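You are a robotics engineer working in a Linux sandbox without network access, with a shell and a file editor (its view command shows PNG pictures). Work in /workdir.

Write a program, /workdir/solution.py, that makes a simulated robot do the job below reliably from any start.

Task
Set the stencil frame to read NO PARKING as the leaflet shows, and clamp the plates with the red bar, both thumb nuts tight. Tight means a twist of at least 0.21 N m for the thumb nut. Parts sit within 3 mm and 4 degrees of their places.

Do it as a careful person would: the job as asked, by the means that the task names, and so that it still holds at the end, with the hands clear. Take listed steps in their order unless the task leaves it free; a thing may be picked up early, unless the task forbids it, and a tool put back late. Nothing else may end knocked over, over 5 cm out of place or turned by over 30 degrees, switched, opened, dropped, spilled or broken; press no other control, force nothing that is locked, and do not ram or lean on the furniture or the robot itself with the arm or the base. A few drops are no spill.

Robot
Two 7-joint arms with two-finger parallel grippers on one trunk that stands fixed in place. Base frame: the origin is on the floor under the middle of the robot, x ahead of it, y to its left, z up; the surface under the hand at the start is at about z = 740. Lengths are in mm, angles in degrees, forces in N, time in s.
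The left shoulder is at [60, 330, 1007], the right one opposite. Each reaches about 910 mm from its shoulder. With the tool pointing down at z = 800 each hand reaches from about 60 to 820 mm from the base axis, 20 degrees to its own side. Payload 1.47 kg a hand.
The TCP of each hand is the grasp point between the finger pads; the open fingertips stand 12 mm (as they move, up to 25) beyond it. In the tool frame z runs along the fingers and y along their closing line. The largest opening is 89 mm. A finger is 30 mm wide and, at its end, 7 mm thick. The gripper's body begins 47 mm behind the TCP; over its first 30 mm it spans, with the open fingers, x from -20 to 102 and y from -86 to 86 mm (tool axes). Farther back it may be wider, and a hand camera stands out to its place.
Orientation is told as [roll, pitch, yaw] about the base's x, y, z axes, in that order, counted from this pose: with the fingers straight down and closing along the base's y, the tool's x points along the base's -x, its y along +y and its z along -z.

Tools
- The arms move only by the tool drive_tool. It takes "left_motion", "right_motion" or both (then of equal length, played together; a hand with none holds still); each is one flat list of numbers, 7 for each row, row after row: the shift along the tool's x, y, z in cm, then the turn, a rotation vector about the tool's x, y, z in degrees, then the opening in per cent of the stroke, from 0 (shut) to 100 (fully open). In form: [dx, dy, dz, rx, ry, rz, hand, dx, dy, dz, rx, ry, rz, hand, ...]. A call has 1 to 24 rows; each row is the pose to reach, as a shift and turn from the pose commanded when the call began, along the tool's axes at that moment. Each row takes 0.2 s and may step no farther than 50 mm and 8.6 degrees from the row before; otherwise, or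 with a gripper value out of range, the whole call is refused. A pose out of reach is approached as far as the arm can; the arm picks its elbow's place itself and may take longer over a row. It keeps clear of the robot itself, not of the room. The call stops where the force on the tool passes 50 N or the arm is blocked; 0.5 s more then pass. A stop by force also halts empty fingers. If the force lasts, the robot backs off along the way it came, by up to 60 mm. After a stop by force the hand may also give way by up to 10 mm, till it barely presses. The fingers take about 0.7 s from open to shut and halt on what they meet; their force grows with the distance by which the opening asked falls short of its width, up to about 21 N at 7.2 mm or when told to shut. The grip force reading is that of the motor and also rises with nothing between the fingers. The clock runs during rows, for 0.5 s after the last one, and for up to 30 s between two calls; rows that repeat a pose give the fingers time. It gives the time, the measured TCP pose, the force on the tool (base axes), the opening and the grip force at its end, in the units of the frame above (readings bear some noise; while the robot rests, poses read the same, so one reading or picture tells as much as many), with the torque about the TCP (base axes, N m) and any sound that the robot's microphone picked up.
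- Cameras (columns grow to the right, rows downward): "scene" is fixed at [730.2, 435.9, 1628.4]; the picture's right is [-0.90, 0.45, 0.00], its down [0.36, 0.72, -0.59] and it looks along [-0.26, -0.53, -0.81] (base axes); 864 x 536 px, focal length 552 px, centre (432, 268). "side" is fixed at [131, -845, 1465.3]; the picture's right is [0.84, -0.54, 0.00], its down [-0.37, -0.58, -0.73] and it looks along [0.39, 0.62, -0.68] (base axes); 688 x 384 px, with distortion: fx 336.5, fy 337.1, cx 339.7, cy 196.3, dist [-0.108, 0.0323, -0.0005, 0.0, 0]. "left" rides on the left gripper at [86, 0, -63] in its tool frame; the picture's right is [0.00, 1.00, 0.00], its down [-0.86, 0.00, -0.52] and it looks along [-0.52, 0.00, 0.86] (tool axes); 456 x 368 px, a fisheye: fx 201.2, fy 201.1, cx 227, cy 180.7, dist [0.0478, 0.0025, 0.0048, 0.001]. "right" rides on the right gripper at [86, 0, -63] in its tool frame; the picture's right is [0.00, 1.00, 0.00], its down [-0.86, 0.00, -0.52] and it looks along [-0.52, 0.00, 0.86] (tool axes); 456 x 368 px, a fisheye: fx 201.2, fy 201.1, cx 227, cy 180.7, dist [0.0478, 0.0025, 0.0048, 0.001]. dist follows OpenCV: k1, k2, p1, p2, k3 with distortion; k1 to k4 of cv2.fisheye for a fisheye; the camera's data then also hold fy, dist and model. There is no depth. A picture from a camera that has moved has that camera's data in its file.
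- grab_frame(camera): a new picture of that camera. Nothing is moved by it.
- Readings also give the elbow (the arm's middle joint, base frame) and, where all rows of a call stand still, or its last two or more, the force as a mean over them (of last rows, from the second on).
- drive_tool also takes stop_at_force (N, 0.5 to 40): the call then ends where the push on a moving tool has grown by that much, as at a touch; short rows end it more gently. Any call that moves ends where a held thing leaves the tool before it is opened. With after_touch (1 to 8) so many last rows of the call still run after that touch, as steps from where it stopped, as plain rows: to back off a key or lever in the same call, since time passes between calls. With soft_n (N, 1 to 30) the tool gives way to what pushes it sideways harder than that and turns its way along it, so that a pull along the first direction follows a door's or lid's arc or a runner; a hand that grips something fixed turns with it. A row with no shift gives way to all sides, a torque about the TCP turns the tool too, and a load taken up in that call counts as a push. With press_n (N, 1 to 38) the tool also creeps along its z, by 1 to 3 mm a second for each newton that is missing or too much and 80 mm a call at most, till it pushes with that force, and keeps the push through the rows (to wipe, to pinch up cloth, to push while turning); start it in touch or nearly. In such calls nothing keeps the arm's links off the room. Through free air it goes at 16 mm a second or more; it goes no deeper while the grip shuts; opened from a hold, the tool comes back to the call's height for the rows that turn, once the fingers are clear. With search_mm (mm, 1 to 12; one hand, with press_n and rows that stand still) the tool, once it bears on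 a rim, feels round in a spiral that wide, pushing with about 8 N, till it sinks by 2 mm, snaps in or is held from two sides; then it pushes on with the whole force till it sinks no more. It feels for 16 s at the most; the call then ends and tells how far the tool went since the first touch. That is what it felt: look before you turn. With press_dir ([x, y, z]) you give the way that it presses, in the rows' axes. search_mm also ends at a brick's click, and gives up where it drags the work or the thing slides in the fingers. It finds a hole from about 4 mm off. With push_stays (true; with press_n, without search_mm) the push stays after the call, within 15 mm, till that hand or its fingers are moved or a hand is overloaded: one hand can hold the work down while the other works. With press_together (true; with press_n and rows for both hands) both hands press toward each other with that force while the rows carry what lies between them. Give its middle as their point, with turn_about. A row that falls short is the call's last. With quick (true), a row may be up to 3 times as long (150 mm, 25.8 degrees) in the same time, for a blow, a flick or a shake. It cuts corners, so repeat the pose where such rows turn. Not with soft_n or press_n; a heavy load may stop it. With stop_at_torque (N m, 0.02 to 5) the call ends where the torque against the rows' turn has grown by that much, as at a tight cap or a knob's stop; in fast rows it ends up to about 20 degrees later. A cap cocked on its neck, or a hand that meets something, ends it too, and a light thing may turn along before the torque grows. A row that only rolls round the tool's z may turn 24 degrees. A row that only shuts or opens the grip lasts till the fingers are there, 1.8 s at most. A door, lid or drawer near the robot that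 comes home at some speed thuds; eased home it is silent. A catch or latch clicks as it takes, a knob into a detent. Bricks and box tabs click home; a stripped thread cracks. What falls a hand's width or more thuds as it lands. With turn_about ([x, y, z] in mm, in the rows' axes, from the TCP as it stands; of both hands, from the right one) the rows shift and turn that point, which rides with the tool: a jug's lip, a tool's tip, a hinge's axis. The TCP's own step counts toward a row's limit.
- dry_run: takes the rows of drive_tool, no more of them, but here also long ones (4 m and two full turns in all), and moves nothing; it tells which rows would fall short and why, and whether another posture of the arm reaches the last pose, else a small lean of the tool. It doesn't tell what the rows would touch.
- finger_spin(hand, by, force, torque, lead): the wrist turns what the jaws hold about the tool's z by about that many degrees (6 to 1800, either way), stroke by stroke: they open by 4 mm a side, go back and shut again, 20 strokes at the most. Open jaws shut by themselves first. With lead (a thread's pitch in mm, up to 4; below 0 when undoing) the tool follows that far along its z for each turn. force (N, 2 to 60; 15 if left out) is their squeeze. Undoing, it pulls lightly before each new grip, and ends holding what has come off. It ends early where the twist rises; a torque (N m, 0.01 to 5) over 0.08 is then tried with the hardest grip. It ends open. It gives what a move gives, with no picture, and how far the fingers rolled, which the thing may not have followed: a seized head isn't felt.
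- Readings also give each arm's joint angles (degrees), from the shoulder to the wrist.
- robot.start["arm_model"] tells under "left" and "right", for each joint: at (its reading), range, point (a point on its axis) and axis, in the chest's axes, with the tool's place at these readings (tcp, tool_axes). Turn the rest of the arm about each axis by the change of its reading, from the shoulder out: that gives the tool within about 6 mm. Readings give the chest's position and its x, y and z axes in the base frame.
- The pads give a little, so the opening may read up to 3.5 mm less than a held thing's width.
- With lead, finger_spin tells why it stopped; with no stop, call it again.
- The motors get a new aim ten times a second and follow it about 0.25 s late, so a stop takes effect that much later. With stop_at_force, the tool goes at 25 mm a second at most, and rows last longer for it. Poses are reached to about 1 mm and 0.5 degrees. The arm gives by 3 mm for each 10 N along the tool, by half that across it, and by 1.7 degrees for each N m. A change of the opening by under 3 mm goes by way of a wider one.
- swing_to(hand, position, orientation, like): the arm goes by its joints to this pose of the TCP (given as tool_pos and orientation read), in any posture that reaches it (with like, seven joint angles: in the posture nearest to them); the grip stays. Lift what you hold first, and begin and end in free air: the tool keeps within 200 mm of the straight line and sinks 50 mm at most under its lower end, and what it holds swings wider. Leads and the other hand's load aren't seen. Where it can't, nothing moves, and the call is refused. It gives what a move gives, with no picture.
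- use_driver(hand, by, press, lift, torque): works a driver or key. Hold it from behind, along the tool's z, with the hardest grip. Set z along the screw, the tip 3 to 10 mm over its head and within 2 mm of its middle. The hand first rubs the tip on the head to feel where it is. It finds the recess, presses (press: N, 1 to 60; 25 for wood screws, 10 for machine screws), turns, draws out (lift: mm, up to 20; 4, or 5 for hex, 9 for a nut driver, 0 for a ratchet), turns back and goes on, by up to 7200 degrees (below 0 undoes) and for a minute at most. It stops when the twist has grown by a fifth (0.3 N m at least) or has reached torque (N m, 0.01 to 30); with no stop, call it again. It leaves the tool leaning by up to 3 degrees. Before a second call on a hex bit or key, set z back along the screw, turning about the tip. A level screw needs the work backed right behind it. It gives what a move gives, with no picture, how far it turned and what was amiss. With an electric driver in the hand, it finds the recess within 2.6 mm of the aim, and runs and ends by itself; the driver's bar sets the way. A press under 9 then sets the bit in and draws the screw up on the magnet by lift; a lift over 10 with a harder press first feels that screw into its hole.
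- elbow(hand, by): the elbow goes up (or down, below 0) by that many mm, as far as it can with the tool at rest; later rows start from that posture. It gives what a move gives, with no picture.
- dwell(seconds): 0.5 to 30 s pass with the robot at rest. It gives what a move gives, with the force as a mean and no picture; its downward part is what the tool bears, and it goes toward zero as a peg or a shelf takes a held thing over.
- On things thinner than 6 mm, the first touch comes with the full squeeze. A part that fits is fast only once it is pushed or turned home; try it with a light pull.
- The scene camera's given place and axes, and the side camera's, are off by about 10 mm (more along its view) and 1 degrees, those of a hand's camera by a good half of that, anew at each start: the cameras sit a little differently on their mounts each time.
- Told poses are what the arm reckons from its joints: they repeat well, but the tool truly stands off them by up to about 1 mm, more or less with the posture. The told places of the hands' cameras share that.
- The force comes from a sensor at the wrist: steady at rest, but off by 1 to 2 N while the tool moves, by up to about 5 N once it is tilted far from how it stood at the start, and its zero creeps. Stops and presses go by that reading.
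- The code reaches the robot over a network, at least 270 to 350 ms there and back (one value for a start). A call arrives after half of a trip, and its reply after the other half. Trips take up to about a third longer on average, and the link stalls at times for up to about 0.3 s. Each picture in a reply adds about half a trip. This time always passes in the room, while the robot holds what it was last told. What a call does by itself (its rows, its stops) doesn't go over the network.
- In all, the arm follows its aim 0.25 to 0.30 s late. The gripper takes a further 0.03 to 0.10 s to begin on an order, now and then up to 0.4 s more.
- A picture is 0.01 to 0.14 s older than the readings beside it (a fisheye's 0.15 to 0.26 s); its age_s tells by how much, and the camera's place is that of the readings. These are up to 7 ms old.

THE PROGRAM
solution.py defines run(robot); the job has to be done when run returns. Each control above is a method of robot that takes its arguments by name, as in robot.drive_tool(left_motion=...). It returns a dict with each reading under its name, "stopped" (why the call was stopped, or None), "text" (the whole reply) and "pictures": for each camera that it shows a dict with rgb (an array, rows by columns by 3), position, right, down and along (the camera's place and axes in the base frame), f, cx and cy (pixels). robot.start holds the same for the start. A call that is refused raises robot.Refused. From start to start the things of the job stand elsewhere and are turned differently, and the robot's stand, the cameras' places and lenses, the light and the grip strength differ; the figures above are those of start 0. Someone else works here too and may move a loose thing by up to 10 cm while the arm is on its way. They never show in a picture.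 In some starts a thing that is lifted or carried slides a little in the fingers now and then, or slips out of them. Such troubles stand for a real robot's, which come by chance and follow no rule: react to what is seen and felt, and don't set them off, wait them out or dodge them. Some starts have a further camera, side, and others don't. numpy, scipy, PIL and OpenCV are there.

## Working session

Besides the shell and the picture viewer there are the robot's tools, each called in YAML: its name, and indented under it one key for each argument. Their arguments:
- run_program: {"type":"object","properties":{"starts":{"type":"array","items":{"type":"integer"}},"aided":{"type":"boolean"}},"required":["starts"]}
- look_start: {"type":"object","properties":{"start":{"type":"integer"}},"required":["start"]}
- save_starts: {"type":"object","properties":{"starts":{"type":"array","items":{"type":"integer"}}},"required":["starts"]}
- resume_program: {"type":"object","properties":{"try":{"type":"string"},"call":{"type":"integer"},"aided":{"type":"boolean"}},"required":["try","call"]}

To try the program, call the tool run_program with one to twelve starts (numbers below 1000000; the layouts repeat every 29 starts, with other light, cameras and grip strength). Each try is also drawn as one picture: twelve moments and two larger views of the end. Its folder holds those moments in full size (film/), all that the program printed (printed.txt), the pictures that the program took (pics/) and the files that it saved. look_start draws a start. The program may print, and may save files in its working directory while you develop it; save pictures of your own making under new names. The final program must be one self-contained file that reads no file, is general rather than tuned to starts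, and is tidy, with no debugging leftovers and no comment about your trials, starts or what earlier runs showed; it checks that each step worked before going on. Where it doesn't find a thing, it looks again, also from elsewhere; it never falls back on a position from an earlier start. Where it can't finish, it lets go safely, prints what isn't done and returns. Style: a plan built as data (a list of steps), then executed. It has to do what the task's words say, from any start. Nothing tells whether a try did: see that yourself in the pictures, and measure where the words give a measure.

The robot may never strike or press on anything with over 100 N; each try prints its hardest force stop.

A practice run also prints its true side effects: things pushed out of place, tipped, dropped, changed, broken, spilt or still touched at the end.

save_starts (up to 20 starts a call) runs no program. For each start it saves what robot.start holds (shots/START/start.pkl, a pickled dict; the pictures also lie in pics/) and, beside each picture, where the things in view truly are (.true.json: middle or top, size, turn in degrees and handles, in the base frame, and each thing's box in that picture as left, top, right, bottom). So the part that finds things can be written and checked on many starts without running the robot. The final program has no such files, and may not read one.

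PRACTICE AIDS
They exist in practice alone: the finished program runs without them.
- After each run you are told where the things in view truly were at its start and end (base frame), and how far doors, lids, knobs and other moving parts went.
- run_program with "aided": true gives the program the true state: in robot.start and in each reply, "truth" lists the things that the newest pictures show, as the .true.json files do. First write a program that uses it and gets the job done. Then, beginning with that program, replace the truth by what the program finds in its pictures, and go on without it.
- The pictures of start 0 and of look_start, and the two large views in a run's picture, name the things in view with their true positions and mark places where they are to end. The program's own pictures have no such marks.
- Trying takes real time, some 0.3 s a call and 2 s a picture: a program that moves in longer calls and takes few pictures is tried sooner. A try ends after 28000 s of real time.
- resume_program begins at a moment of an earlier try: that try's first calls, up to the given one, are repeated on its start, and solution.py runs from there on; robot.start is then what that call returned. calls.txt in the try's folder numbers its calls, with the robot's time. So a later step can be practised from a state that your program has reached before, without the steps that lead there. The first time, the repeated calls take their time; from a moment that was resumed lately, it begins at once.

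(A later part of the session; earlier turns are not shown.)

```bash
cd /workdir; sed -n 286,338p src/c_job.py; cat src/b_move.py
```

```text
        return True

    def take(self, targets):
        """Sink onto these grasps, shut the fingers and lift."""
        if self.hands.lower(targets, step=5):
            require(all(arm.pose[2, 3] < targets[arm][2, 3] + 3 for arm in targets), "the fingers met something")
            self.hands.move({arm: raised(arm.pose, 1) for arm in targets})
        self.hands.set_grip(targets, 0)
        require(all(arm.holds_something() for arm in targets), "the fingers closed on nothing")
        self.sources = {arm: arm.pose for arm in targets}
        self.hands.lift(targets, HOVER)

    def pick(self, arm, part, grasp):
        """Take a loose part and lift it; gives its pose in the tool's axes."""
        arm.grip = grasp.opening
        hover, views = raised(part.pose @ grasp.hold, HOVER), []
        turns = [] if self.lies_free(part) else [70, -70, 40, -40]
        turned = [arm.pose_at(*arm.stance(hover) + (0, 0, 10, turn, 0, 0, 0)) for turn in turns]
        for place in [*self.roomy(arm, turned)[:1], hover]:
            self.go(arm, place)
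            views.append(self.hands.look(arm))
        require(self.confirm(part, views), "the part does not lie where it was seen")
        part.failed.append(grasp.kind)
        self.take({arm: part.pose @ grasp.hold})
        part.failed.clear()
        held = inv(self.sources[arm]) @ part.pose
        held[1, 3] = inv(grasp.hold)[1, 3]
        return held

    def carry(self, arm, part, grasp, held, goal):
        """Bring the held part over a pose; gives a view from there and how the part now sits."""
        try:
            self.go(arm, raised(goal, HOVER) @ inv(held), placed(held, corners(part.shape.boxes)))
        finally:
            part.pose = laid_flat(arm.pose @ held)
        view = self.hands.look(arm)
        found = best_of(fit(part.shape, view.tool @ held, [view], grasp.slack, span, self.screens(part))
                        for span in (3, 6, 12))
        require(found.support > 0.5, "the part is no longer in the fingers")
        return view, inv(view.tool) @ found.pose

    def let_go(self, arms, opening):
        self.hands.set_grip(arms, opening)
        self.sources = {}
        self.hands.lift(arms, HOVER)

    def stand_up(self, nut):
        """Take a toppled nut with the hand leaning one way, and set it down leaning the other."""
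        _, arm, grasp, stop = self.best_righting(nut)
        require(arm, "no hand can take the nut where it lies")
        self.pick(arm, nut, grasp)
        self.go(arm, raised(stop, HOVER - 15) @ grasp.hold)
        self.hands.move({arm: stop @ grasp.hold}, step=10)


def rough_mount(arm, sightings):
    """The camera mount and frame pose with which these (tool, frame in the camera's axes) pairs agree."""
    first = sightings[0][0] @ CAMERA_MOUNT @ sightings[0][1]
    marks = corners([((-50, 100, 190, 280), (-45, 45), (POCKET_FLOOR,))])
    marks[:, 0] *= np.sign(arm.side * first[1, 0])

    def poses(values):
        return CAMERA_MOUNT @ pose(values[:3], values[3:6]), on_table(*values[6:])

    def misses(values):
        mount, frame = poses(values)
        gaps = [unit(placed(inv(tool @ mount) @ frame, marks)) - unit(placed(seen, marks)) for tool, seen in sightings]
        return np.r_[200 * np.ravel(gaps), values[:6] / MOUNTED]

    return poses(least_squares(misses, np.r_[np.zeros(6), first[:2, 3], yaw_of(first)], loss="soft_l1").x)


def fit_mount(arm, views, mount, guess):
    """Move the frame and the camera's mount together till the frame's edges fit all the views."""
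    arm.mount, frame = mount, guess
    for reach in reaches_from(4.0):
        matches = []
        for view in views:
            motion, miss, found = view.match_edges(FRAME, frame, reach, ())
            seen = inv(view.camera) @ frame
            lever = np.column_stack([offset(pose(way[:3], way[3:]) @ seen, seen) for way in np.eye(6) / 100]) * 100
            matches.append((np.c_[motion, motion @ lever], miss, found))
        strayed = np.r_[offset(guess, frame), offset(CAMERA_MOUNT, arm.mount)]
        step, support = best_step(matches, reach, strayed, 0.4 * np.r_[LYING, MOUNTED])
        frame, arm.mount = frame @ pose(step[:3], step[3:6]), arm.mount @ pose(step[6:9], step[9:])
    return Fit(frame, support), arm.mount


def calibrate(arm, views, near):
    """Set the arm's camera mount from views of the frame, which lies about here; gives its pose."""
    guesses = [near @ pose(shift) for shift in product(range(-20, 21, 10), (-12, 0, 12), [0])]
    sightings = []
    for view in views:
        found = best_of(fit(FRAME, guess, [view], UNCALIBRATED, 8) for guess in guesses)
        sightings.append((view.tool, inv(view.camera) @ found.pose))
    trials = [fit_mount(arm, views, *rough_mount(arm, pair)) for pair in combinations(sightings, 2)]
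    found, arm.mount = max(trials, key=lambda trial: trial[0].support)
    return Fit(laid_flat(found.pose), found.support)


# ------------------------------------------------------------------------------------------ moving

DOWN = pose(turn=(0, 180, 0))
FULL_OPENING = 88.9
WRIST_BEHIND, WRIST_ASIDE = 246.7, 76.0
STRETCH_RANGE = (135.0, 638.0)
WINDING_RANGE = (25.0, 335.0)
ROWS_PER_CALL = 24
TOUCH = 4.0


class Trouble(Exception):
    """A step did not go as it should."""


def require(condition, complaint):
    if not condition:
        raise Trouble(complaint)


def hand_balls(opening):
    """The hand as balls (x, y, z, radius) in the tool's axes."""
    tip, half = fingertip(opening), opening / 2
    balls = [(84, 0, -68, 24), (50, 0, -90, 30), (0, 0, -140, 65), (0, 0, -WRIST_BEHIND, 70)]
    for side in (-1, 1):
        balls += [(x, side * (half + 3.5), tip - 3.5, 3.5) for x in (-11, -4, 4, 11)]
        balls += [(0, side * (half + 6), tip - 32, 16), (0, side * (half + 22), -38, 26), (0, side * 35, -88, 42)]
    return np.array(balls)


def clearance(where, balls, obstacles):
    """The least gap between balls that ride with a pose and the boxes of (pose, boxes) pairs."""
    gap = np.inf
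    for origin, boxes in obstacles:
        centres = placed(inv(origin) @ where, balls[:, :3])[:, None]
        low, high = np.moveaxis(np.array(boxes, float), 2, 0)
        gap = min(gap, np.min(norm(centres - np.clip(centres, low, high), axis=2) - balls[:, 3:]))
    return gap


def paced(curve, step=42.0, turn=7.6):
    """One pose for each row along curve(0) to curve(1), starting and ending gently."""
    shares = np.linspace(0, 1, 121)
    poses = [curve(share) for share in shares]
    steps = np.array([offset(a, b) for a, b in zip(poses, poses[1:])])
    effort = np.r_[0, np.cumsum(np.maximum(norm(steps[:, :3], axis=1) / step, norm(steps[:, 3:], axis=1) / turn))]
    speeds = np.r_[0.5, np.ones(int(effort[-1])), 0.5]
    return [curve(share) for share in np.interp(np.cumsum(speeds) / speeds.sum() * effort[-1], effort, shares)]


class Arm:
    """What is known of one arm, and what it can reach.

    A stance is a tool pose as: azimuth about the shoulder, distance from it, height, winding of the
    wrist, and lean as a rotation vector. Moves between stances keep the joints within their ranges."""

    def __init__(self, name, side, start):
        self.name, self.side = name, side
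        self.shoulder = np.array(start["chest position"]) + np.array([60, side * 330, 0]) @ start["chest axes"]
        self.mount = CAMERA_MOUNT
        self.read(start)
        self.aim, self.grip = self.pose, self.opening

    def read(self, reply):
        turn = Rotation.from_euler("xyz", reply[f"{self.name}_orientation"], degrees=True)
        self.pose = pose(reply[f"{self.name}_tool_pos"], turn.as_rotvec(degrees=True)) @ DOWN
        self.opening = reply[f"{self.name}_opening"]
        self.joints = reply[f"{self.name}_joint angles"]

    def holds_something(self):
        return self.grip == 0 and self.opening > 1

    def rows(self, path):
        hand = min(100, 100 * self.grip / FULL_OPENING)
        return np.ravel([[*offset(self.aim, where) / (10, 10, 10, 1, 1, 1), hand] for where in path]).tolist()

    def reckon_aim(self, path, stopped):
        """Keep track of the commanded pose, drawing it to the measured one so that it cannot drift."""
        aims = path[-1:]
        if stopped:
            aims = [between(a, b, share) for a, b in zip([self.aim, *path], path) for share in np.linspace(0, 1, 21)]
        aim = min(aims, key=lambda where: norm(offset(where, self.pose)))
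        self.aim = between(aim, self.pose, 0.15) if norm(offset(aim, self.pose)) < 4 else self.pose

    def stance(self, where):
        x, y, _ = where[:3, 3] - self.shoulder
        azimuth = np.degrees(np.arctan2(y, x))
        yaw = np.degrees(np.arctan2(-where[0, 1], where[1, 1]))
        lean = offset(pose(turn=(0, 0, yaw)), where @ DOWN)[3:]
        return np.r_[azimuth, np.hypot(x, y), where[2, 3], self.side * (yaw - azimuth) % 360, lean]

    def pose_at(self, azimuth, distance, height, winding, *lean):
        x, y = self.shoulder[:2] + distance * pose(turn=(0, 0, azimuth))[:2, 0]
        return pose((x, y, height), (0, 0, azimuth + self.side * winding)) @ pose(turn=lean or (0, 0, 0)) @ DOWN

    def upright(self, place, winding):
        return self.pose_at(*self.stance(pose(place) @ DOWN)[:3], winding)

    def wrist(self, where):
        """Where the wrist stands from the shoulder with the tool at this pose: along its z, and across."""
        x, y, z = placed(inv(where), self.shoulder)
        return -z - WRIST_BEHIND, np.hypot(x, y) - WRIST_ASIDE

    def stretch(self, where):
        return np.hypot(*self.wrist(where))

    def wrist_bend(self, where):
        """The angle between forearm and tool; the arm steers badly where it is near zero."""
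        along, across = self.wrist(where)
        forearm = np.interp(self.stretch(where), (200, 360, 520, 640), (70, 62, 46, 24))
        return np.degrees(np.arctan2(across, along)) - forearm

    def reaches(self, where):
        return (STRETCH_RANGE[0] < self.stretch(where) < STRETCH_RANGE[1]
                and WINDING_RANGE[0] < self.stance(where)[3] < WINDING_RANGE[1])


class Hands:
    """The robot's two arms, and the calls that move them."""

    def __init__(self, robot):
        self.robot = robot
        self.arms = [Arm("left", 1, robot.start), Arm("right", -1, robot.start)]

    def call(self, control, **arguments):
        try:
            reply = getattr(self.robot, control)(**arguments)
        except self.robot.Refused as refusal:
            raise Trouble(f"{control} was refused: {refusal}") from refusal
        for arm in self.arms:
            arm.read(reply)
        return reply

    def look(self, arm):
        return View(self.robot.grab_frame(camera=arm.name)["pictures"][arm.name], arm)

    def drive(self, paths, **options):
        """Lead each arm through its list of poses, all in step; gives why they stopped, if they did."""
        for first in range(0, max(map(len, paths.values())), ROWS_PER_CALL):
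            legs = {arm: path[first:first + ROWS_PER_CALL] for arm, path in paths.items()}
            motions = {f"{arm.name}_motion": arm.rows(leg) for arm, leg in legs.items()}
            stopped = self.call("drive_tool", **motions, **options)["stopped"]
            for arm, leg in legs.items():
                arm.reckon_aim(leg, stopped)
            if stopped:
                return stopped
        return None

    def follow(self, paths):
        """Drive through free air, and check that the arms arrive."""
        stopped = self.drive(paths)
        require(not stopped, f"the move was stopped: {stopped}")
        for arm, path in paths.items():
            require(norm(offset(arm.pose, path[-1])) < 6, f"the {arm.name} arm fell short")

    def move(self, targets, step=25.0):
        """Go straight to nearby poses."""
        starts = {arm: arm.aim for arm in targets}
        ways = np.array([offset(starts[arm], target) for arm, target in targets.items()])
        count = 1 + int(max(norm(ways[:, :3], axis=1).max() / step, norm(ways[:, 3:], axis=1).max() / 6))
        shares = np.arange(1, count + 1) / count
        self.follow({arm: [between(starts[arm], target, share) for share in shares] for arm, target in targets.items()})

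    def lift(self, arms, height):
        self.move({arm: raised(arm.aim, height) for arm in arms}, step=16.0)

    def lower(self, targets, step=2.0, force=TOUCH):
        """Sink plumb onto the targets, slowly; gives whether something was touched on the way."""
        drop = max(arm.pose[2, 3] - target[2, 3] for arm, target in targets.items())
        heights = np.linspace(drop, 0, int(np.clip(drop / step + 2, 2, ROWS_PER_CALL - 1)))
        paths = {arm: [between(arm.aim, raised(target, drop), 0.5)] + [raised(target, height) for height in heights]
                 for arm, target in targets.items()}
        return bool(self.drive(paths, stop_at_force=force))

    def wiggle(self, arms, radius):
        """Go round in a level spiral and back to its middle."""
        spiral = [pose(pose(turn=(0, 0, 1080 * share))[:3, 0] * radius * share) for share in np.linspace(0, 1, 46)]
        self.drive({arm: [step @ arm.aim for step in spiral] + [arm.aim] * 2 for arm in arms})

    def press(self, arm, **search):
        """Press down lightly; with search_mm, feel round till the held thing sinks."""
        self.drive({arm: [arm.aim] * 8}, press_n=8, **search)
        arm.aim = arm.pose

    def spin(self, arm, angle, torque):
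        """Screw in what is between the fingers; gives whether the twist rose to the torque."""
        reply = self.call("finger_spin", hand=arm.name, by=float(angle), torque=torque, lead=THREAD_PITCH)
        arm.aim, arm.grip = arm.pose, arm.opening
        return "rose to the torque" in (reply["stopped"] or "")

    def set_grip(self, arms, opening):
        for arm in arms:
            arm.grip = opening
        self.drive({arm: [arm.aim] * 2 for arm in arms})

    def swing(self, arm, target):
        """Go by the joints, ending with the elbow up."""
        azimuth, _, _, winding = arm.stance(target)[:4]
        turn = Rotation.from_matrix((target @ DOWN)[:3, :3]).as_euler("xyz", degrees=True)
        reply = self.call("swing_to", hand=arm.name, position=target[:3, 3].tolist(), orientation=turn.tolist(),
                          like=[float(-arm.side * azimuth), 0, 0, 130, 0, 50, float(winding - 180)])
        arm.reckon_aim([target], reply["stopped"])
        require(not reply["stopped"], f"the swing was stopped: {reply['stopped']}")

    def raise_elbow(self, arm):
        self.call("elbow", hand=arm.name, by=150)

    def travel(self, arm, target, obstacles, load=()):
        """Go to a far pose, drawing the hand in on the way as far as the obstacles need."""
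        balls = np.vstack([hand_balls(arm.grip), *([*point, 0] for point in load)])
        if abs(np.prod(np.sin(np.radians(arm.joints[1:3])))) > 0.3:  # the elbow has swung aside
            self.raise_elbow(arm)
        self.follow({arm: self.route(arm, target, balls, obstacles)})

    @staticmethod
    def route(arm, target, balls, obstacles):
        start, end = arm.stance(arm.aim), arm.stance(target)
        start[3] += 360 * np.round((arm.joints[6] + 180 - start[3]) / 360)
        margin = min(25, *(clearance(where, balls, obstacles) - 3 for where in (arm.pose, target)))
        for rise, limit in product((0, 100, 250), (900, 600, 520, 440, 360, 290)):
            knots = np.array([start, start, end, end])
            knots[1:3, 1] = np.minimum(knots[1:3, 1], limit)
            knots[1:3, 2] += rise
            path = paced(lambda share: arm.pose_at(*(np.interp(3 * share, range(4), column) for column in knots.T)))
            if all(clearance(where, balls, obstacles) > margin and arm.stretch(where) < STRETCH_RANGE[1] + 4
                   for where in path):
                return path
        raise Trouble(f"there is no free way for the {arm.name} hand")
```

```bash
cd /workdir; sed -n 1,104p runs/039_*/log.txt | grep -v "miss \|fit NUT 0.00" | cut -c1-200; cat dev/x6.py; cat dev/wrap.py; ls runs/039_*/ runs/039_*/pics
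```

```text
STEP 14 x
  c212 t442.4 drive go>travel>follow l [611.9, 340.4, 815.8] [0.0, 0.1, -165.1] F[-0.4, 0.4, -1.1] T[-0.05, -0.08, 0.01] o42.5/0.1 q[-14  27  14 108  -9  46  20] 
  c213 view 0 left pick
set the first nut on its stud: the part does not lie where it was seen
  c214 t447.2 drive lift>move>follow l [610.8, 340.2, 829.8] [0.0, 0.1, -165.1] F[-0.5, 0.2, -0.6] T[-0.03, -0.08, 0.01] o42.5/0.1 q[-14  25  15 108  -8  48  20] 
  c215 t448.4 elbow explore>recover>raise_elbow l [611.1, 340.1, 829.8] [0.0, 0.1, -165.1] F[-0.6, 0.1, -0.5] T[-0.01, -0.09, 0.01] o42.5/0.1 q[-14  26  15 108  -9  48  20] 
   TEXT left hand out of reach, approached as far as the arm can: row 1
  c216 t449.6 elbow explore>recover>raise_elbow r [389.3, -511.4, 909.8] [0.2, 0.2, -148.9] F[0.0, 0.2, 0.0] T[-0.03, 0.01, -0.01] o31.7/0.1 q[-10 -15 -18 142  -6  52 -56] 
   TEXT right hand out of reach, approached as far as the arm can: row 1
  c217 t453.6 drive go>travel>follow l [603.9, 323.6, 826.9] [0.1, -14.9, 108.0] F[-0.6, 0.4, -0.7] T[-0.02, -0.1, 0.0] o42.5/0.1 q[-16  31  26 102 -30  61 -47] 
  c218 view 1 left pick
  c219 t457.3 drive go>travel>follow l [604.0, 323.4, 817.3] [0.1, -15.1, 38.1] F[-0.6, 0.6, -0.5] T[-0.07, -0.12, -0.02] o42.5/0.1 q[ -31   24   35  119  -43   36 -107] 
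  c220 view 2 left pick
   fit NUT 0.14 d[ 5.59 -4.18  0.02 -0.    0.    0.  ] at[613.76 323.85 752.43  -0.     0.   -44.55]
   fit NUT 0.75 d[ 1.55 -0.43 -2.11  2.49 -4.65  0.  ] at[615.24 331.09 753.15  89.1  -51.84 -52.01]
   fit NUT 0.75 d[ 1.53 -0.43 -2.12  2.51 -4.64  0.  ] at[615.24 331.1  753.14  89.12 -51.84 -52.  ]
   fit NUT 0.74 d[ 1.54 -0.46 -2.12  2.45 -4.68  0.  ] at[615.26 331.09 753.12  89.11 -51.85 -52.07]
   fit NUT 0.16 d[ 2.08  1.47 -0.08  8.76 -5.51  0.04] at[616.28 323.44 752.36   8.78  -5.48 -44.93]
   fit NUT 0.38 d[ -6.27  -7.87  -3.55 -38.95  15.4    0.2 ] at[603.77 322.64 748.88 -39.81  14.28 -49.53]
   fit NUT 0.41 d[ -6.35  -8.94  -2.63 -41.89  16.72  -0.01] at[602.96 321.94 749.81 -42.99  15.22 -50.58]
  c221 t466.1 drive pick>take>lower l [603.5, 321.7, 771.7] [0.0, -25.2, 37.5] F[-0.1, 0.2, -0.3] T[0.0, -0.04, 0.0] o42.5/0.1 q[-20  28  23 122 -69  27 -82] 
  c222 t467.6 drive pick>take>set_grip l [603.5, 321.7, 771.6] [0.0, -25.2, 37.5] F[-0.5, 0.4, -0.5] T[-0.02, -0.11, -0.03] o26.6/28.0 q[-20  28  23 122 -69  27 -82] 
  c223 t469.1 drive lift>move>follow l [603.1, 322.8, 816.6] [0.1, -25.2, 37.5] F[-0.4, 0.5, -0.3] T[-0.04, -0.07, -0.03] o26.6/28.5 q[-23  21  27 124 -59  29 -91] 
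  c224 t474.9 drive go>travel>follow l [580.0, 319.1, 809.2] [0.0, 32.0, -157.0] F[-0.3, 0.3, -0.7] T[-0.02, -0.07, -0.02] o26.6/27.9 q[ 52  24 -50 140 -20  -4  52] 
  c225 t477.9 drive go>travel>follow l [570.0, 318.0, 805.5] [0.3, 54.8, -89.8] F[0.0, 0.0, -0.5] T[0.08, -0.05, 0.04] o26.6/28.2 q[ 74  64 -64 107   5  56 106] 
  c226 t479.6 drive stand_up>move>follow l [570.1, 318.5, 775.0] [0.3, 54.8, -89.9] F[-0.8, 0.6, -0.3] T[0.0, -0.13, -0.05] o26.6/28.0 q[ 72  67 -62 106   6  54 107] 
  c227 t482.2 drive fetch>stand_up>lower l [569.8, 318.8, 766.9] [0.2, 54.9, -90.0] F[-0.3, 0.6, -0.1] T[0.06, -0.09, -0.01] o26.6/27.9 q[ 72  68 -61 106   6  54 108] STOP stopped in row 9 (left hand)
  c228 t483.7 drive stand_up>let_go>set_grip l [569.8, 318.8, 766.9] [0.2, 54.9, -90.0] F[-0.5, 0.2, -0.3] T[0.07, -0.11, -0.02] o42.5/0.0 q[ 72  68 -61 106   6  54 108] 
  c229 t485.2 drive lift>move>follow l [570.2, 317.7, 812.1] [0.2, 54.8, -90.0] F[-0.3, 0.2, 0.0] T[0.02, -0.08, 0.01] o42.5/0.0 q[ 74  64 -65 107   4  57 105] 
  c230 t487.2 elbow go>travel>raise_elbow l [570.7, 318.1, 812.2] [0.1, 54.9, -90.0] F[-0.7, 0.6, 0.3] T[-0.04, -0.12, -0.03] o42.5/0.0 q[ 32  37 -13 104 -46  71 138] 
   TEXT left hand out of reach, approached as far as the arm can: row 1
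  c231 t490.1 drive go>travel>follow l [570.1, 332.4, 814.4] [-0.3, -0.1, -129.1] F[-0.7, 0.4, -0.1] T[-0.04, -0.12, 0.02] o42.5/0.1 q[ -6  20   6 118  -3  42  53] 
  c232 view 3 left pick
   fit NUT 0.23 d[-3.4  -0.9  -0.01  0.    0.   -0.  ] at[ 571.33  335.58  739.99    0.      0.   -129.27]
   fit NUT 0.28 d[-6.59  0.52  8.4   4.28 -4.8  -0.  ] at[ 574.45  337.15  748.4     4.29   -4.8  -129.46]
   fit NUT 0.28 d[-7.03  0.27  8.5   3.78 -3.7   0.2 ] at[ 574.54  337.65  748.5     3.78   -3.71 -129.19]
   fit NUT 0.28 d[-3.19  1.37  8.4   4.08 -4.81 -0.  ] at[ 574.41  337.18  748.39    4.09   -4.8  -129.45]
   fit NUT 0.28 d[-3.24  1.34  8.48  4.05 -4.81  0.01] at[ 574.42  337.24  748.47    4.06   -4.81 -129.43]
   fit NUT 0.28 d[-4.31  1.2   9.16  3.87 -2.93  0.25] at[ 574.99  338.16  749.15    3.87   -2.93 -129.12]
set the first nut on its stud: the part does not lie where it was seen
  c233 t494.1 drive lift>move>follow l [569.7, 332.3, 829.9] [-0.2, -0.1, -129.0] F[-0.7, -0.3, -0.9] T[0.03, -0.1, 0.01] o42.5/0.1 q[ -6  18   6 118  -3  44  53] 
  c234 t495.5 elbow explore>recover>raise_elbow l [570.2, 332.2, 830.3] [-0.3, -0.1, -129.0] F[-0.8, 0.2, -0.5] T[-0.03, -0.13, 0.01] o42.5/0.0 q[ -6  18   6 118  -3  44  53] 
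   TEXT left hand out of reach, approached as far as the arm can: row 1
  c235 t496.6 elbow explore>recover>raise_elbow r [389.3, -511.4, 909.8] [0.2, 0.2, -148.9] F[0.5, 0.2, 0.3] T[-0.05, 0.06, -0.01] o31.7/0.1 q[-10 -15 -18 142  -6  52 -56] 
   TEXT right hand out of reach, approached as far as the arm can: row 1
  c236 t500.3 drive go>travel>follow l [570.3, 328.4, 829.4] [0.0, -5.2, 150.2] F[-0.8, 0.4, -0.3] T[-0.05, -0.13, 0.01] o42.5/0.1 q[-14  22  16 113 -11  52 -21] 
  c237 view 4 left pick
  c238 t503.9 drive go>travel>follow l [570.1, 328.6, 819.6] [0.1, -5.1, 80.0] F[-0.9, 0.4, -0.4] T[-0.05, -0.15, 0.0] o42.5/0.2 q[-24  21  27 118 -21  44 -83] 
  c239 view 5 left pick
   fit NUT 0.11 d[ 0.13 -2.7  -0.05 -0.   -0.    0.  ] at[ 568.86  336.33  749.6    -0.     -0.   -139.45]
   fit NUT 0.96 d[ 3.63  0.94 -0.18 -2.23  0.34  0.  ] at[ 569.37  332.23  746.88  -30.11   39.96 -139.66]
   fit NUT 0.96 d[ 3.64  0.93 -0.18 -2.25  0.33  0.  ] at[ 569.36  332.23  746.87  -30.12   39.95 -139.66]
   fit NUT 0.96 d[ 3.62  0.94 -0.18 -2.22  0.36 -0.  ] at[ 569.37  332.23  746.88  -30.11   39.98 -139.68]
   fit NUT 0.12 d[-0.1  -0.11 -0.83  1.91  1.32 -0.  ] at[ 568.87  336.48  748.77    1.91    1.32 -139.43]
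   fit NUT 0.14 d[ 0.67 -1.14 -2.83  2.24 -3.45  0.  ] at[ 567.61  336.77  746.77    2.24   -3.45 -139.52]
   fit NUT 0.23 d[  0.15  12.74  -3.29  44.46 -21.53   0.11] at[ 577.03  326.56  746.31   46.38  -19.37 -147.69]
  c240 t511.1 drive pick>take>lower l [568.8, 326.5, 770.4] [-0.1, -3.9, 80.2] F[-0.5, 0.3, -0.6] T[-0.03, -0.08, 0.01] o42.5/0.1 q[-22  27  24 119 -25  37 -80] 
  c241 t512.8 drive pick>take>set_grip l [568.8, 326.5, 771.7] [-0.2, -3.9, 80.2] F[-0.6, 0.2, -0.9] T[-0.02, -0.1, 0.0] o28.1/27.8 q[-23  27  25 120 -25  38 -80] 
  c242 t514.2 drive lift>move>follow l [568.9, 326.7, 816.1] [-0.2, -3.9, 80.2] F[-0.7, 0.4, -1.1] T[-0.04, -0.11, 0.0] o28.1/27.6 q[-25  21  27 119 -20  43 -84] 
  c243 t520.1 drive go>travel>follow l [570.1, 320.7, 809.7] [-0.1, 37.7, -108.4] F[-0.7, 0.4, -1.0] T[0.06, -0.14, -0.05] o28.1/28.4 q[ 56  30 -46 123 -29  36 111] 
  c244 t521.6 drive go>travel>follow l [569.9, 320.6, 809.0] [0.0, 42.3, -90.0] F[-0.6, 0.4, -0.5] T[0.02, -0.11, -0.03] o28.1/27.9 q[ 55  39 -44 111 -19  53 118] 
  c245 t523.2 drive stand_up>move>follow l [570.2, 320.8, 778.2] [0.1, 42.3, -90.1] F[-0.2, 0.4, -0.3] T[0.0, -0.07, 0.02] o28.1/27.9 q[ 53  42 -42 111 -18  50 120] 
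  c246 t526.0 drive fetch>stand_up>lower l [570.0, 320.4, 768.2] [0.0, 42.3, -90.1] F[-0.3, 0.4, 0.0] T[0.05, -0.07, 0.0] o27.7/27.8 q[ 53  44 -42 111 -17  49 120] STOP stopped in row 10 (left hand): 
  c247 t527.5 drive stand_up>let_go>set_grip l [570.0, 320.4, 768.2] [0.1, 42.3, -90.1] F[-0.5, 0.1, -0.4] T[0.07, -0.1, -0.02] o41.8/0.0 q[ 53  44 -42 111 -17  49 120] 
  c248 t529.0 drive lift>move>follow l [569.8, 320.5, 813.4] [0.1, 42.2, -90.1] F[-0.3, -0.1, -0.2] T[0.07, -0.08, 0.01] o41.8/0.1 q[ 55  38 -44 111 -19  53 118] 
  c249 t530.5 elbow go>travel>raise_elbow l [570.4, 319.9, 813.5] [0.1, 42.2, -90.1] F[-0.6, 0.6, -0.5] T[0.03, -0.12, -0.03] o41.8/0.1 q[ 39  32 -26 110 -33  58 127] 
   TEXT left hand out of reach, approached as far as the arm can: row 1
  c250 t534.0 drive go>travel>follow l [569.5, 334.7, 815.1] [0.1, -0.2, -164.4] F[-0.7, 0.3, -0.6] T[-0.04, -0.11, 0.01] o41.8/0.0 q[ -1  20   0 118   0  42  15] 
  c251 view 6 left pick
def explore(job):
    print('STEP 14 x'); print('result',carry_out(job,*PLAN[13]))
    print('STEP 16 x'); print('result',carry_out(job,*PLAN[15]))


# ==== development wrapper
import pickle, time, os, sys, traceback
np.set_printoptions(precision=2, suppress=True, linewidth=200)
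RESUME = @RESUME@
import builtins
def print(*a):
    with open('log.txt', 'a') as f: builtins.print(*a, file=f)
    if not str(a[0]).startswith((' ', 'STEP')): builtins.print(*[str(x)[:150] for x in a])
LOG = dict(views=[], calls=0, clock=0.0)
SH = dict(PLATE=PLATE, BAR=BAR, NUT=NUT, FRAME=FRAME, LEAFLET=LEAFLET)
def shname(s): return [k for k, v in SH.items() if v is s][0] if any(v is s for v in SH.values()) else 'FRAME'
def p6(w): return np.r_[w[:3, 3], Rotation.from_matrix(w[:3, :3]).as_euler('xyz', degrees=True)]
class Spy:
    def __init__(s, r): s.r = r; s.start = r.start; s.Refused = r.Refused
    def __getattr__(s, name):
        def f(**kw):
            LOG['calls'] += 1
            rep = getattr(s.r, name)(**kw)
            LOG['clock'] = rep.get('clock', LOG['clock'])
            who = [fr.name for fr in traceback.extract_stack()[-6:-1] if fr.name not in ('call', 'drive', 'carry_out', 'run', 'g', 'look')]
            if name != 'grab_frame':
                hs = [h for h in ('left', 'right') if h + '_motion' in kw or kw.get('hand') == h]
                print(f"  c{LOG['calls']} t{LOG['clock']} {name[:5]} {'>'.join(who[-3:])}", *[f"{h[0]} {rep[h+'_tool_pos']} {rep[h+'_orientation']} F{rep[h+'_wrist_force']} T{rep[h+'_torque']} o{rep[h+'_opening']}/{rep[h+'_finger_force']} q{np.round(rep[h+'_joint angles']).astype(int)}" for h in hs], ('STOP ' + str(rep['stopped']).replace('the force on the tool changed by as much as was asked','touch').split('; the commanded')[0]) if rep['stopped'] else '')
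                extra = [l for l in rep['text'].split('\n') if not l.startswith(('left_', 'right_', 'clock', 'chest', 'left joints', 'right joints', 'stopped in'))]
                if extra: print('   TEXT', ' | '.join(extra))
            return rep
        return f
_look = Hands.look
def look(self, arm):
    rep = self.robot.grab_frame(camera=arm.name); pic = rep['pictures'][arm.name]
    LOG['views'].append(dict(pic=pic, name=arm.name, pose=arm.pose, opening=arm.opening, mount=arm.mount, truth=rep.get('truth'), call=LOG['calls'], who=sys._getframe(1).f_code.co_name, fits=[]))
    print(f"  c{LOG['calls']} view {len(LOG['views'])-1} {arm.name} {LOG['views'][-1]['who']}")
    return View(pic, arm)
Hands.look = look
_ra = Arm.reckon_aim
def ra(self, path, stopped):
    e = p6(self.pose @ DOWN) - p6(path[-1] @ DOWN); print(f"   miss {self.name[0]} {e}"); _ra(self, path, stopped)
Arm.reckon_aim = ra
_fit = fit
def fit(shape, guess, views, slack, span=6.0, screens=()):
    r = _fit(shape, guess, views, slack, span, screens)
    names = [fr.name for fr in traceback.extract_stack()]
    if not any(n.startswith(('find_', 'calibrate')) for n in names):
        print(f"   fit {shname(shape)} {r.support:.2f} d{offset(guess, r.pose)} at{p6(r.pose)}")
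        if LOG['views']: LOG['views'][-1]['fits'].append((shname(shape), guess, r.pose, r.support, slack, span, list(screens)))
    return r
_cal = calibrate
def calibrate(arm, views, near):
    r = _cal(arm, views, near); print(f"   calibrate {arm.name} {r.support:.2f} at{p6(r.pose)} near{p6(near)}"); return r
def state(job):
    P = lambda p: (p.name, shname(p.shape), p.pose)
    return dict(frame=job.frame, leaflet=job.leaflet, loose=[P(p) for p in job.loose], fitted={k: P(p) for k, p in job.fitted.items()}, mounts=[a.mount for a in job.arms], grips=[a.grip for a in job.arms], calls=LOG['calls'])
def run(robot):
    job = Job(Spy(robot)); first = 0; states = {}; t0 = time.time()
    if RESUME:
        first = RESUME[1]; s = pickle.load(open(f'/workdir/runs/{RESUME[0]}/states.pkl', 'rb'))[first]
        P = lambda t: Part(t[0], SH[t[1]], t[2])
        job.frame, job.leaflet, job.loose, job.fitted = s['frame'], s['leaflet'], [P(t) for t in s['loose']], {k: P(t) for k, t in s['fitted'].items()}
        for a, m, g in zip(job.arms, s['mounts'], s['grips']): a.mount, a.grip = m, g
        LOG['calls'] = s['calls']
    try:
        if 'explore' in globals(): return explore(job)
        for number, step in list(enumerate(PLAN, 1))[max(0, first - 1):]:
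            states[number] = state(job)
            print(f"STEP {number} {step[0]} after call {LOG['calls']} t={LOG['clock']} real={time.time()-t0:.0f}")
            if not carry_out(job, *step):
                print('GAVE UP'); break
            if number == 1:
                print(' mounts', *[offset(CAMERA_MOUNT, a.mount) for a in job.arms]); print(' frame', p6(job.frame), 'leaflet', p6(job.leaflet))
                print(' parts', [(p.name, *np.round(p6(p.pose)[[0, 1, 5]]).astype(int).tolist()) for p in job.loose])
        else:
            states[len(PLAN) + 1] = state(job); print(f"ALL DONE calls {LOG['calls']} t={LOG['clock']} real={time.time()-t0:.0f}")
    finally:
        pickle.dump(states, open('states.pkl', 'wb'))
        for v in LOG['views']: v['pic'] = dict(v['pic'], rgb=cv2.imencode('.png', np.asarray(v['pic']['rgb']))[1])
        pickle.dump(LOG['views'], open('views.pkl', 'wb'))
runs/039_start381920/:
calls.txt
film
film.png
log.txt
pics
printed.txt
solution.py
states.pkl
views.pkl

runs/039_start381920/pics:
251_left.json
251_left.png
257_left.json
257_left.png
259_left.json
259_left.png
272_left.json
272_left.png
277_left.json
277_left.png
280_left.json
280_left.png
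293_left.json
293_left.png
298_left.json
298_left.png
300_left.json
300_left.png
311_left.json
311_left.png
316_left.json
316_left.png
325_left.json
325_left.png
327_right.json
327_right.png
332_right.json
332_right.png
340_right.json
340_right.png
```

```bash
cd /workdir; grep -A1 "stand_up>lower" runs/039_*/log.txt | cut -c1-160; grep -n "KNOB\b\|^NUT\b\|^NUT =" src/a_see.py | head; sed -n '/^def nut_shape/,/^NUT/p' src/a_see.py | head -40; grep -n "def fingertip" -A6 src/a_see.py; cat dev/lv.py
```

```text
  c227 t482.2 drive fetch>stand_up>lower l [569.8, 318.8, 766.9] [0.2, 54.9, -90.0] F[-0.3, 0.6, -0.1] T[0.06, -0.09, -0.01] o26.6/27.9 q[ 72  68 -61 106   6  5
   miss l [-0.2   0.46 16.47  0.2  -0.1   0.  ]
--
  c246 t526.0 drive fetch>stand_up>lower l [570.0, 320.4, 768.2] [0.0, 42.3, -90.1] F[-0.3, 0.4, 0.0] T[0.05, -0.07, 0.0] o27.7/27.8 q[ 53  44 -42 111 -17  49 1
   miss l [ 0.   -0.15 14.55  0.    0.25 -0.1 ]
--
  c264 t562.7 drive fetch>stand_up>lower l [569.8, 320.9, 768.6] [-0.2, 37.1, -90.1] F[-0.7, 0.0, -0.1] T[0.04, -0.1, -0.01] o27.7/27.8 q[ 35  35 -23 111 -30  5
   miss l [-0.2  -0.33 13.62 -0.2  -0.03 -0.1 ]
103:KNOB = pose((0, 0, 12.4))  # the middle of a nut's blue knob
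211:NUT = Shape([((-14, 14), (-14, 14), (0, 18))],
549:    middle, patches = (guess @ KNOB)[:3, 3], []
563:        return pose(middle + values[:3], turn.as_rotvec(degrees=True)) @ inv(KNOB)
233:def fingertip(opening):
234-    """How far the fingertips stand beyond the TCP."""
235-    return np.interp(opening, (0, 26, 40, 65, 89), (25, 25, 24, 20, 12.5))
236-
237-
238-def hand_boxes(opening):
239-    """What of the hand shows in its own camera, in the tool's axes."""
import sys,pickle,glob; sys.path.insert(0,'/workdir/dev')
from prog import *
from types import SimpleNamespace as NS
np.set_printoptions(precision=2,suppress=True,linewidth=200)
SH = dict(PLATE=PLATE, BAR=BAR, NUT=NUT, FRAME=FRAME, LEAFLET=LEAFLET)
def p6(w): return np.r_[w[:3, 3], Rotation.from_matrix(w[:3, :3]).as_euler('xyz', degrees=True)]
def rundir(r): return sorted(glob.glob(f'/workdir/runs/{r}*'))[0]
def load(r): return pickle.load(open(rundir(r)+'/views.pkl','rb'))
def states(r): return pickle.load(open(rundir(r)+'/states.pkl','rb'))
def mk(e,mount=None):
    pic=dict(e['pic'],rgb=cv2.imdecode(e['pic']['rgb'],1))
    v=View(pic,NS(pose=e['pose'],opening=e['opening'],mount=e['mount'] if mount is None else mount,side=1 if e['name']=='left' else -1,name=e['name'])); v.rgb=pic['rgb']; return v
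def draw(v,fits,z=2,span=1.0):
    im=cv2.resize(v.rgb[...,::-1],None,fx=z,fy=z,interpolation=cv2.INTER_CUBIC)
    for shape,where,screens in fits:
        cap={}
        def tr(frame,ev,arg):
            if ev=='return' and frame.f_code.co_name=='match_edges': cap.update(frame.f_locals)
        sys.setprofile(tr); v.match_edges(shape,where,span,screens); sys.setprofile(None)
        if 'found' not in cap: continue
        for px,f,m,sc in zip(cap['pixel'],cap['found'],cap['miss'],cap['scale'][:,0]):
            cv2.circle(im,tuple(np.int32(((px+.5)*z-.5)*16)),20,(0,255,0) if f and abs(m)<.4+.6*sc else (255,0,255) if f else (0,0,255),-1,cv2.LINE_AA,4)
    return im
if __name__=='__main__':
    L=load(sys.argv[1]); ims=[]
    for i in sys.argv[2:]:
        e=L[int(i)]; best={}
        for f in e['fits']:
            if f[0] not in best or f[3]>=best[f[0]][3]: best[f[0]]=f
        ims.append(draw(mk(e),[(SH[f[0]],f[2],f[6]) for f in best.values()],2 if len(sys.argv)<5 else 1.5))
    if len(ims)>2:
        ims+=[0*ims[0]]*(len(ims)%2); im=np.vstack([np.hstack(ims[i:i+2]) for i in range(0,len(ims),2)])
    else: im=np.hstack(ims)
    cv2.imwrite('/workdir/v/a.png',im)
```

```bash
cd /workdir; sed -n 1,330p src/a_see.py
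```

```text
"""Set the stencil frame to NO PARKING and clamp the plates with the red bar and its two thumb nuts.

The parts are found by fitting their edges to pictures of the hand cameras, which are first
calibrated on the frame. PLAN, at the end of the file, lists the leaflet's steps; each is carried
out, checked and, if need be, tried again. Lengths are in mm, angles in degrees, poses are 4 x 4.
"""
from contextlib import suppress
from dataclasses import dataclass, field, replace
from itertools import combinations, product

import cv2
import numpy as np
from numpy.linalg import inv, norm
from scipy.ndimage import gaussian_filter1d
from scipy.optimize import least_squares
from scipy.spatial.transform import Rotation


# ---------------------------------------------------------------------------------------- geometry

def pose(shift=(0, 0, 0), turn=(0, 0, 0)):
    """The pose with this origin and this rotation vector."""
    result = np.eye(4)
    result[:3, :3] = Rotation.from_rotvec(turn, degrees=True).as_matrix()
    result[:3, 3] = shift
    return result


def offset(first, second):
    """Shift and rotation vector that lead from one pose to another, in the first one's axes."""
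    step = inv(first) @ second
    return np.r_[step[:3, 3], Rotation.from_matrix(step[:3, :3]).as_rotvec(degrees=True)]


def between(first, second, share):
    step = share * offset(first, second)
    return first @ pose(step[:3], step[3:])


def placed(where, points):
    return np.asarray(points, float) @ where[:3, :3].T + where[:3, 3]


def raised(where, height):
    return pose((0, 0, height)) @ where


def on_table(x, y, yaw):
    return pose((x, y, TABLE), (0, 0, yaw))


def yaw_of(where):
    return np.degrees(np.arctan2(where[1, 0], where[0, 0]))


def tilt_of(where):
    return np.degrees(np.arctan2(norm(where[:2, 2]), where[2, 2]))


def laid_flat(where):
    return on_table(*where[:2, 3], yaw_of(where))


def apart(first, second):
    """The distance between two poses as seen from above."""
    return norm(first[:2, 3] - second[:2, 3])


def unit(vectors):
    return vectors / (norm(vectors, axis=-1, keepdims=True) + 1e-12)


def corners(boxes):
    return np.array([corner for box in boxes for corner in product(*box)], float)


def rays_hit(eye, points, boxes, length=1.0):
    """Which rays from the eye through the points meet a box, within so many times their length."""
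    hit = np.zeros(len(points), bool)
    way = points - eye
    way[np.abs(way) < 1e-9] = 1e-9
    for box in boxes:
        low, high = (np.array(box, float).T - eye)[:, None] / way
        enter, leave = np.minimum(low, high).max(1), np.maximum(low, high).min(1)
        hit |= (enter < leave) & (leave > 0) & (enter < length)
    return hit


# ------------------------------------------------------------------------------------------- parts
# A part's origin is the middle of its underside. On plates and frame, x runs along the text and
# y towards the letters' tops. Boxes are given by their ranges in x, y and z.

TABLE = 740.0
TEXT = "NO PARKING"
POCKET_PITCH = 51.0
POCKET_FLOOR = 4.5
RIM_TOP = 11.0
STUD_X, STUD_Y, STUD_TOP = 271.0, -34.3, 36.0
SHEET = 2.0
TAB_Y = 43.5
BAR_HEIGHT = 16.0
THREAD_PITCH = 1.0
KNOB = pose((0, 0, 12.4))  # the middle of a nut's blue knob
TOPPLED = 22.0  # a nut that is tilted less than this settles upright
LEAFLET_SLOPE = 62.0

GREY, BRASS, RED, BLUE = range(4)

O_HALF = [(2, 27.5), (5, 27.5), (12, 20.5), (12, -9), (5, -16), (2, -16)]
O_OTHER_HALF = [(-x, y) for x, y in O_HALF]
STEM = [(-12, -17), (-12, 29)]
BOWL = [(-3, 27.5), (6, 27.5), (12, 21.5), (12, 10), (6, 4), (-3, 4)]
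STROKES = {
    " ": [],
    "N": [STEM, [(-10, 28), (10, -16)], [(12, -17), (12, 29)]],
    "O": [O_HALF[1:-1], O_OTHER_HALF[1:-1]],
    "P": [STEM, BOWL],
    "A": [[(-12, -17), (-0.5, 29)], [(5, 15), (12, -17)], [(0, -5), (8, -5)]],
    "R": [STEM, BOWL, [(3, 1), (11.5, -17)]],
    "K": [STEM, [(-3, 8), (10.5, 29)], [(-1, 9), (11.5, -17)]],
    "I": [[(0, -16), (0, 27.5)], [(-6.5, 27.5), (6.5, 27.5)], [(-6.5, -16), (6.5, -16)]],
    "G": [O_OTHER_HALF[1:-1], [(4, 27.5), (6, 27.5), (11, 21.5)], [(6, 3), (12, 3), (12, -9), (5, -16)]],
}


def edge_points(points, tangent, falling, colour, faces=((0, 0, 0), (0, 0, 0))):
    """Rows of: point, tangent, the way in which the colour falls off, two face normals, colour.

    Points with face normals count only while they lie on the part's outline."""
    columns = [points, tangent, falling, *faces, [colour]]
    return np.hstack([np.broadcast_to(c, (len(points), np.shape(c)[-1])) for c in columns]).astype(float)


def line(start, end, spacing, *rest):
    start, end = np.array(start, float), np.array(end, float)
    count = int(norm(end - start) / spacing)
    share = (np.arange(count) + 1.0) / (count + 1)
    return edge_points(start + share[:, None] * (end - start), unit(end - start), *rest)


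def circle(centre, radius, sense, colour, cap=None):
    angle = np.radians(np.arange(0, 360, 11.25))
    out = np.c_[np.cos(angle), np.sin(angle), 0 * angle]
    faces = [(out, (0, 0, cap))] if cap else []
    return edge_points(centre + radius * out, np.cross(out, (0, 0, 1)), sense * out, colour, *faces)


def outline(box, colour):
    """The twelve edges of a box."""
    edges = []
    for (a, b), i, j in product(combinations(range(3), 2), (0, 1), (0, 1)):
        ends = np.array(box, float).T
        ends[:, a], ends[:, b] = box[a][i], box[b][j]
        faces = np.eye(3)[a] * (2 * i - 1), np.eye(3)[b] * (2 * j - 1)
        edges.append(line(*ends, 3.5 + norm(ends[1] - ends[0]) / 100, faces[0] + faces[1], colour, faces))
    return edges


def pocket(index):
    """Where the plate for this letter of the text belongs in the frame."""
    return pose(((index - (len(TEXT) - 1) / 2) * POCKET_PITCH, 0, POCKET_FLOOR))


def stud(side):
    """The top of the stud at the start (-1) or the end (1) of the text."""
    return pose((side * STUD_X, STUD_Y, STUD_TOP))


class Shape:
    def __init__(self, boxes, edges, screens=None):
        self.boxes = boxes
        self.edges = np.vstack(edges)
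        self.screens = boxes if screens is None else screens  # what may hide its own edges


PLATE_BOXES = [((-23.6, 23.6), (-45.1, 45.1), (1.2, SHEET)), ((-19.5, 19.5), (42, 45), (SHEET, 20))]
BAR_BOX = ((-286, 286), (-9, 9), (0, BAR_HEIGHT))
BAR_SEAT = pose((0, STUD_Y, POCKET_FLOOR + SHEET))
HANDLES = [(sorted((side * 266, side * 284)), (-8, 40), (POCKET_FLOOR, 23)) for side in (-1, 1)]
STUDS = [((x - 3, x + 3), (STUD_Y - 3, STUD_Y + 3), (POCKET_FLOOR, STUD_TOP)) for x in (-STUD_X, STUD_X)]
DIVIDERS = [((x - 1.2, x + 1.2), (-23, 46), (POCKET_FLOOR, RIM_TOP)) for x in POCKET_PITCH * np.arange(-5, 6)]


def assembly(fitted):
    """The frame with these parts in it: plates by their place in the text, and "bar"."""
    clamped = "bar" in fitted
    front = -20 if clamped else -45
    edges = [line((-289, 51.3, RIM_TOP), (289, 51.3, RIM_TOP), 8, (0, 1, 0), GREY)]
    edges += [line((x, front, POCKET_FLOOR), (x, 45, POCKET_FLOOR), 3, (x, 0, 0), GREY) for x in (-289, 289)]
    screens = HANDLES + STUDS + DIVIDERS
    if clamped:
        screens.append(BAR_BOX + BAR_SEAT[:3, 3:])
        edges += outline(screens[-1], RED)
    else:
        edges += [line((-289, y, RIM_TOP), (289, y, RIM_TOP), 12, (0, y + 50, 0), GREY) for y in (-51.3, -47.6)]
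    for index in range(len(TEXT)):
        if index in fitted:
            screens.append(PLATE_BOXES[1] + pocket(index)[:3, 3:])
            for x in PLATE_BOXES[0][0]:
                edges.append(line(*placed(pocket(index), [(x, front, 1.6), (x, 40, 1.6)]), 8, (x, 0, 0), BRASS))
        else:
            window = placed(pocket(index), [(-20.5, -24.2, 0), (20.5, -24.2, 0), (20.5, 36, 0), (-20.5, 36, 0)])
            for start, end in zip(window, np.roll(window, -1, 0)):
                edges.append(line(start, end, 7, np.cross((0, 0, 1), end - start), GREY))
    return Shape([((-289, 289), (-53, 53), (0, RIM_TOP))] + HANDLES + STUDS, edges, screens)


FRAME = assembly(())
PLATE = Shape(PLATE_BOXES, [edge for box in PLATE_BOXES for edge in outline(box, BRASS)])
BAR = Shape([BAR_BOX], outline(BAR_BOX, RED) + [circle((x, 0, BAR_HEIGHT), 4, -1, RED) for x in (-STUD_X, STUD_X)], [])
NUT = Shape([((-14, 14), (-14, 14), (0, 18))],
            [circle((0, 0, 18), 5.5, -1, BLUE), circle((0, 0, 17.5), 13.3, 1, BLUE, cap=1),
             circle((0, 0, 6.3), 13.3, 1, BLUE, cap=-1)], [])
# The leaflet's origin is the middle of its lower edge; y runs up the sheet and z out of it.
LEAFLET = Shape([((-210, 210), (0, 297), (-3, 0))],
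                [line((-210, 0, 0), (210, 0, 0), 15, (0, -1, 0), GREY)]
                + [line((x, 0, 0), (x, 200, 0), 10, (x, 0, 0), GREY) for x in (-210, 210)], [])


# ------------------------------------------------------------------------------------------ seeing

CAMERA_MOUNT = pose((86.15, 0, -62.7), (0, -31.13, 0)) @ pose(turn=(0, 0, 90))

# How far a fit may stray from its first guess: along and about the part's x, y and z.
NUDGED = (3, 3, 0.7, 0.15, 0.15, 0.5)
SEATED = (3, 3, 0.5, 0.5, 1, 2)
LYING = (20, 20, 0.3, 0.15, 0.15, 20)
UNCALIBRATED = (20, 20, 10, 1.5, 1.5, 5)
ANYHOW = (20, 20, 15, 15, 15, 20)
MOUNTED = (20, 20, 20, 2, 2, 2)


def fingertip(opening):
    """How far the fingertips stand beyond the TCP."""
    return np.interp(opening, (0, 26, 40, 65, 89), (25, 25, 24, 20, 12.5))


def hand_boxes(opening):
    """What of the hand shows in its own camera, in the tool's axes."""
    tip, half = fingertip(opening), opening / 2
    boxes = [((-45, 45), (-90, 90), (-150, -45))]
    for side in (-1, 1):
        for inner, outer, width, back in ((-0.5, 9, 16, -1), (-0.5, 17, 17, 16), (-3, 45, 20, 44)):
            across = sorted((side * (half + inner), side * (half + outer)))
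            boxes.append(((-width, width), across, (-60, tip - back)))
    return boxes


def balanced(rgb):
    """A hand's picture freed of its colour cast, and brightened if it is dark."""
    body = np.median(np.array_split(rgb[-12:], 3, axis=1)[1], axis=(0, 1))  # the gripper's grey body
    patches = cv2.blur(rgb, (5, 5))[::4, ::4].reshape(-1, 3)
    shades = patches / (body + 1)
    grey = patches[(shades.min(1) > np.maximum(0.17, 0.7 * shades.max(1))) & (patches.max(1) < 240)]
    return rgb / np.median(grey / grey[:, 1:2], axis=0) * max(1, 60 / np.median(grey[:, 1]))


class View:
    """A picture from a hand's fisheye camera."""

    def __init__(self, picture, arm):
        self.arm = arm
        self.hand = hand_boxes(arm.opening)
        self.focal = np.array([picture["f"], picture["fy"]])
        self.centre = np.array([picture["cx"], picture["cy"]])
        self.lens = np.r_[np.asarray(picture["dist"])[::-1], 1.0]
        axes = Rotation.from_matrix(np.c_[picture["right"], picture["down"], picture["along"]])
        self.tool = between(arm.pose, pose(picture["position"], axes.as_rotvec(degrees=True)) @ inv(CAMERA_MOUNT), 0.5)

        red, green, blue = cv2.split(balanced(np.asarray(picture["rgb"], np.float32)))
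        self.colours = [np.minimum(np.minimum(red, green), blue), green - blue - 0.2 * (red - green),
                        red - green - 0.5 * (green - blue), blue - red]
        self.colours[BRASS] -= np.maximum(green - red, 0)
        self.light = np.maximum(red, blue) + 25

    @property
    def camera(self):
        return self.tool @ self.arm.mount

    def project(self, points):
        local = placed(inv(self.camera), points)
        aside = norm(local[..., :2], axis=-1, keepdims=True) + 1e-9
        angle = np.arctan2(aside, local[..., 2:])
        return self.centre + self.focal * local[..., :2] / aside * angle * np.polyval(self.lens, angle ** 2)

    def in_picture(self, pixels):
        inside = (pixels > 5) & (pixels < np.array(self.light.shape[::-1]) - 6)
        return inside.all(-1) & (norm((pixels - self.centre) / self.focal, axis=-1) < 1.09)

    def shows(self, points, screens=()):
        """Which points are in the picture and hidden by neither the hand nor a (pose, boxes) pair."""
        shown = self.in_picture(self.project(points))
        for where, boxes in [(self.tool, self.hand), *screens]:
            back = inv(where)
            shown[shown] = ~rays_hit(placed(back, self.camera[:3, 3]), placed(back, points[shown]), boxes)
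        return shown

    def share(self, colour):
        """A picture of how surely each pixel has that colour, from 0 to 1."""
        return np.clip((self.colours[colour] / self.light - 0.08) / 0.14, 0, 1)

    def match_edges(self, shape, where, span, screens):
        """Seek the shape's edges within span mm of where they should be.

        Gives for each point in view: how it moves across its edge as the part moves, how many
        pixels off the edge was found, and whether it was."""
        point, tangent, falling, face_a, face_b, colour = np.hsplit(shape.edges, [3, 6, 9, 12, 15])
        eye = placed(inv(where), self.camera[:3, 3])
        sight = unit(eye - point)
        across = unit(np.cross(tangent, sight))
        across *= np.sign((across * falling).sum(1, keepdims=True))
        turning = (face_a * sight).sum(1) * (face_b * sight).sum(1) < 0
        keep = np.where(face_a.any(1), turning & ~rays_hit(eye, point + 1.5 * across, shape.screens, 2.0),
                        ~rays_hit(eye, point - across, shape.screens))
        keep &= ~rays_hit(eye, point + 0.2 * across, shape.screens)
        keep &= (sight @ where[2, :3] > 0.4) & self.shows(placed(where, point), screens)
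        for other, boxes in screens:
            if boxes is shape.boxes:  # no edge shows against another part of the same kind
                step = inv(other) @ where
                keep &= ~rays_hit(placed(step, eye), placed(step, point + 1.5 * across), boxes, np.inf)
        if not keep.any():
            return np.zeros((0, 6)), np.zeros(0), np.zeros(0, bool)
        point, tangent, across, colour = point[keep], tangent[keep], across[keep], colour[keep, 0]

        pixel = self.project(placed(where, point))
        along = unit(self.project(placed(where, point + 0.1 * tangent)) - pixel)
        normal = along[:, ::-1] * (1, -1)
        scale = 10 * ((self.project(placed(where, point + 0.1 * across)) - pixel) * normal).sum(1, keepdims=True)
        normal, scale = normal * np.sign(scale), np.abs(scale)
        reach = np.maximum(span * scale, 2.0)
```

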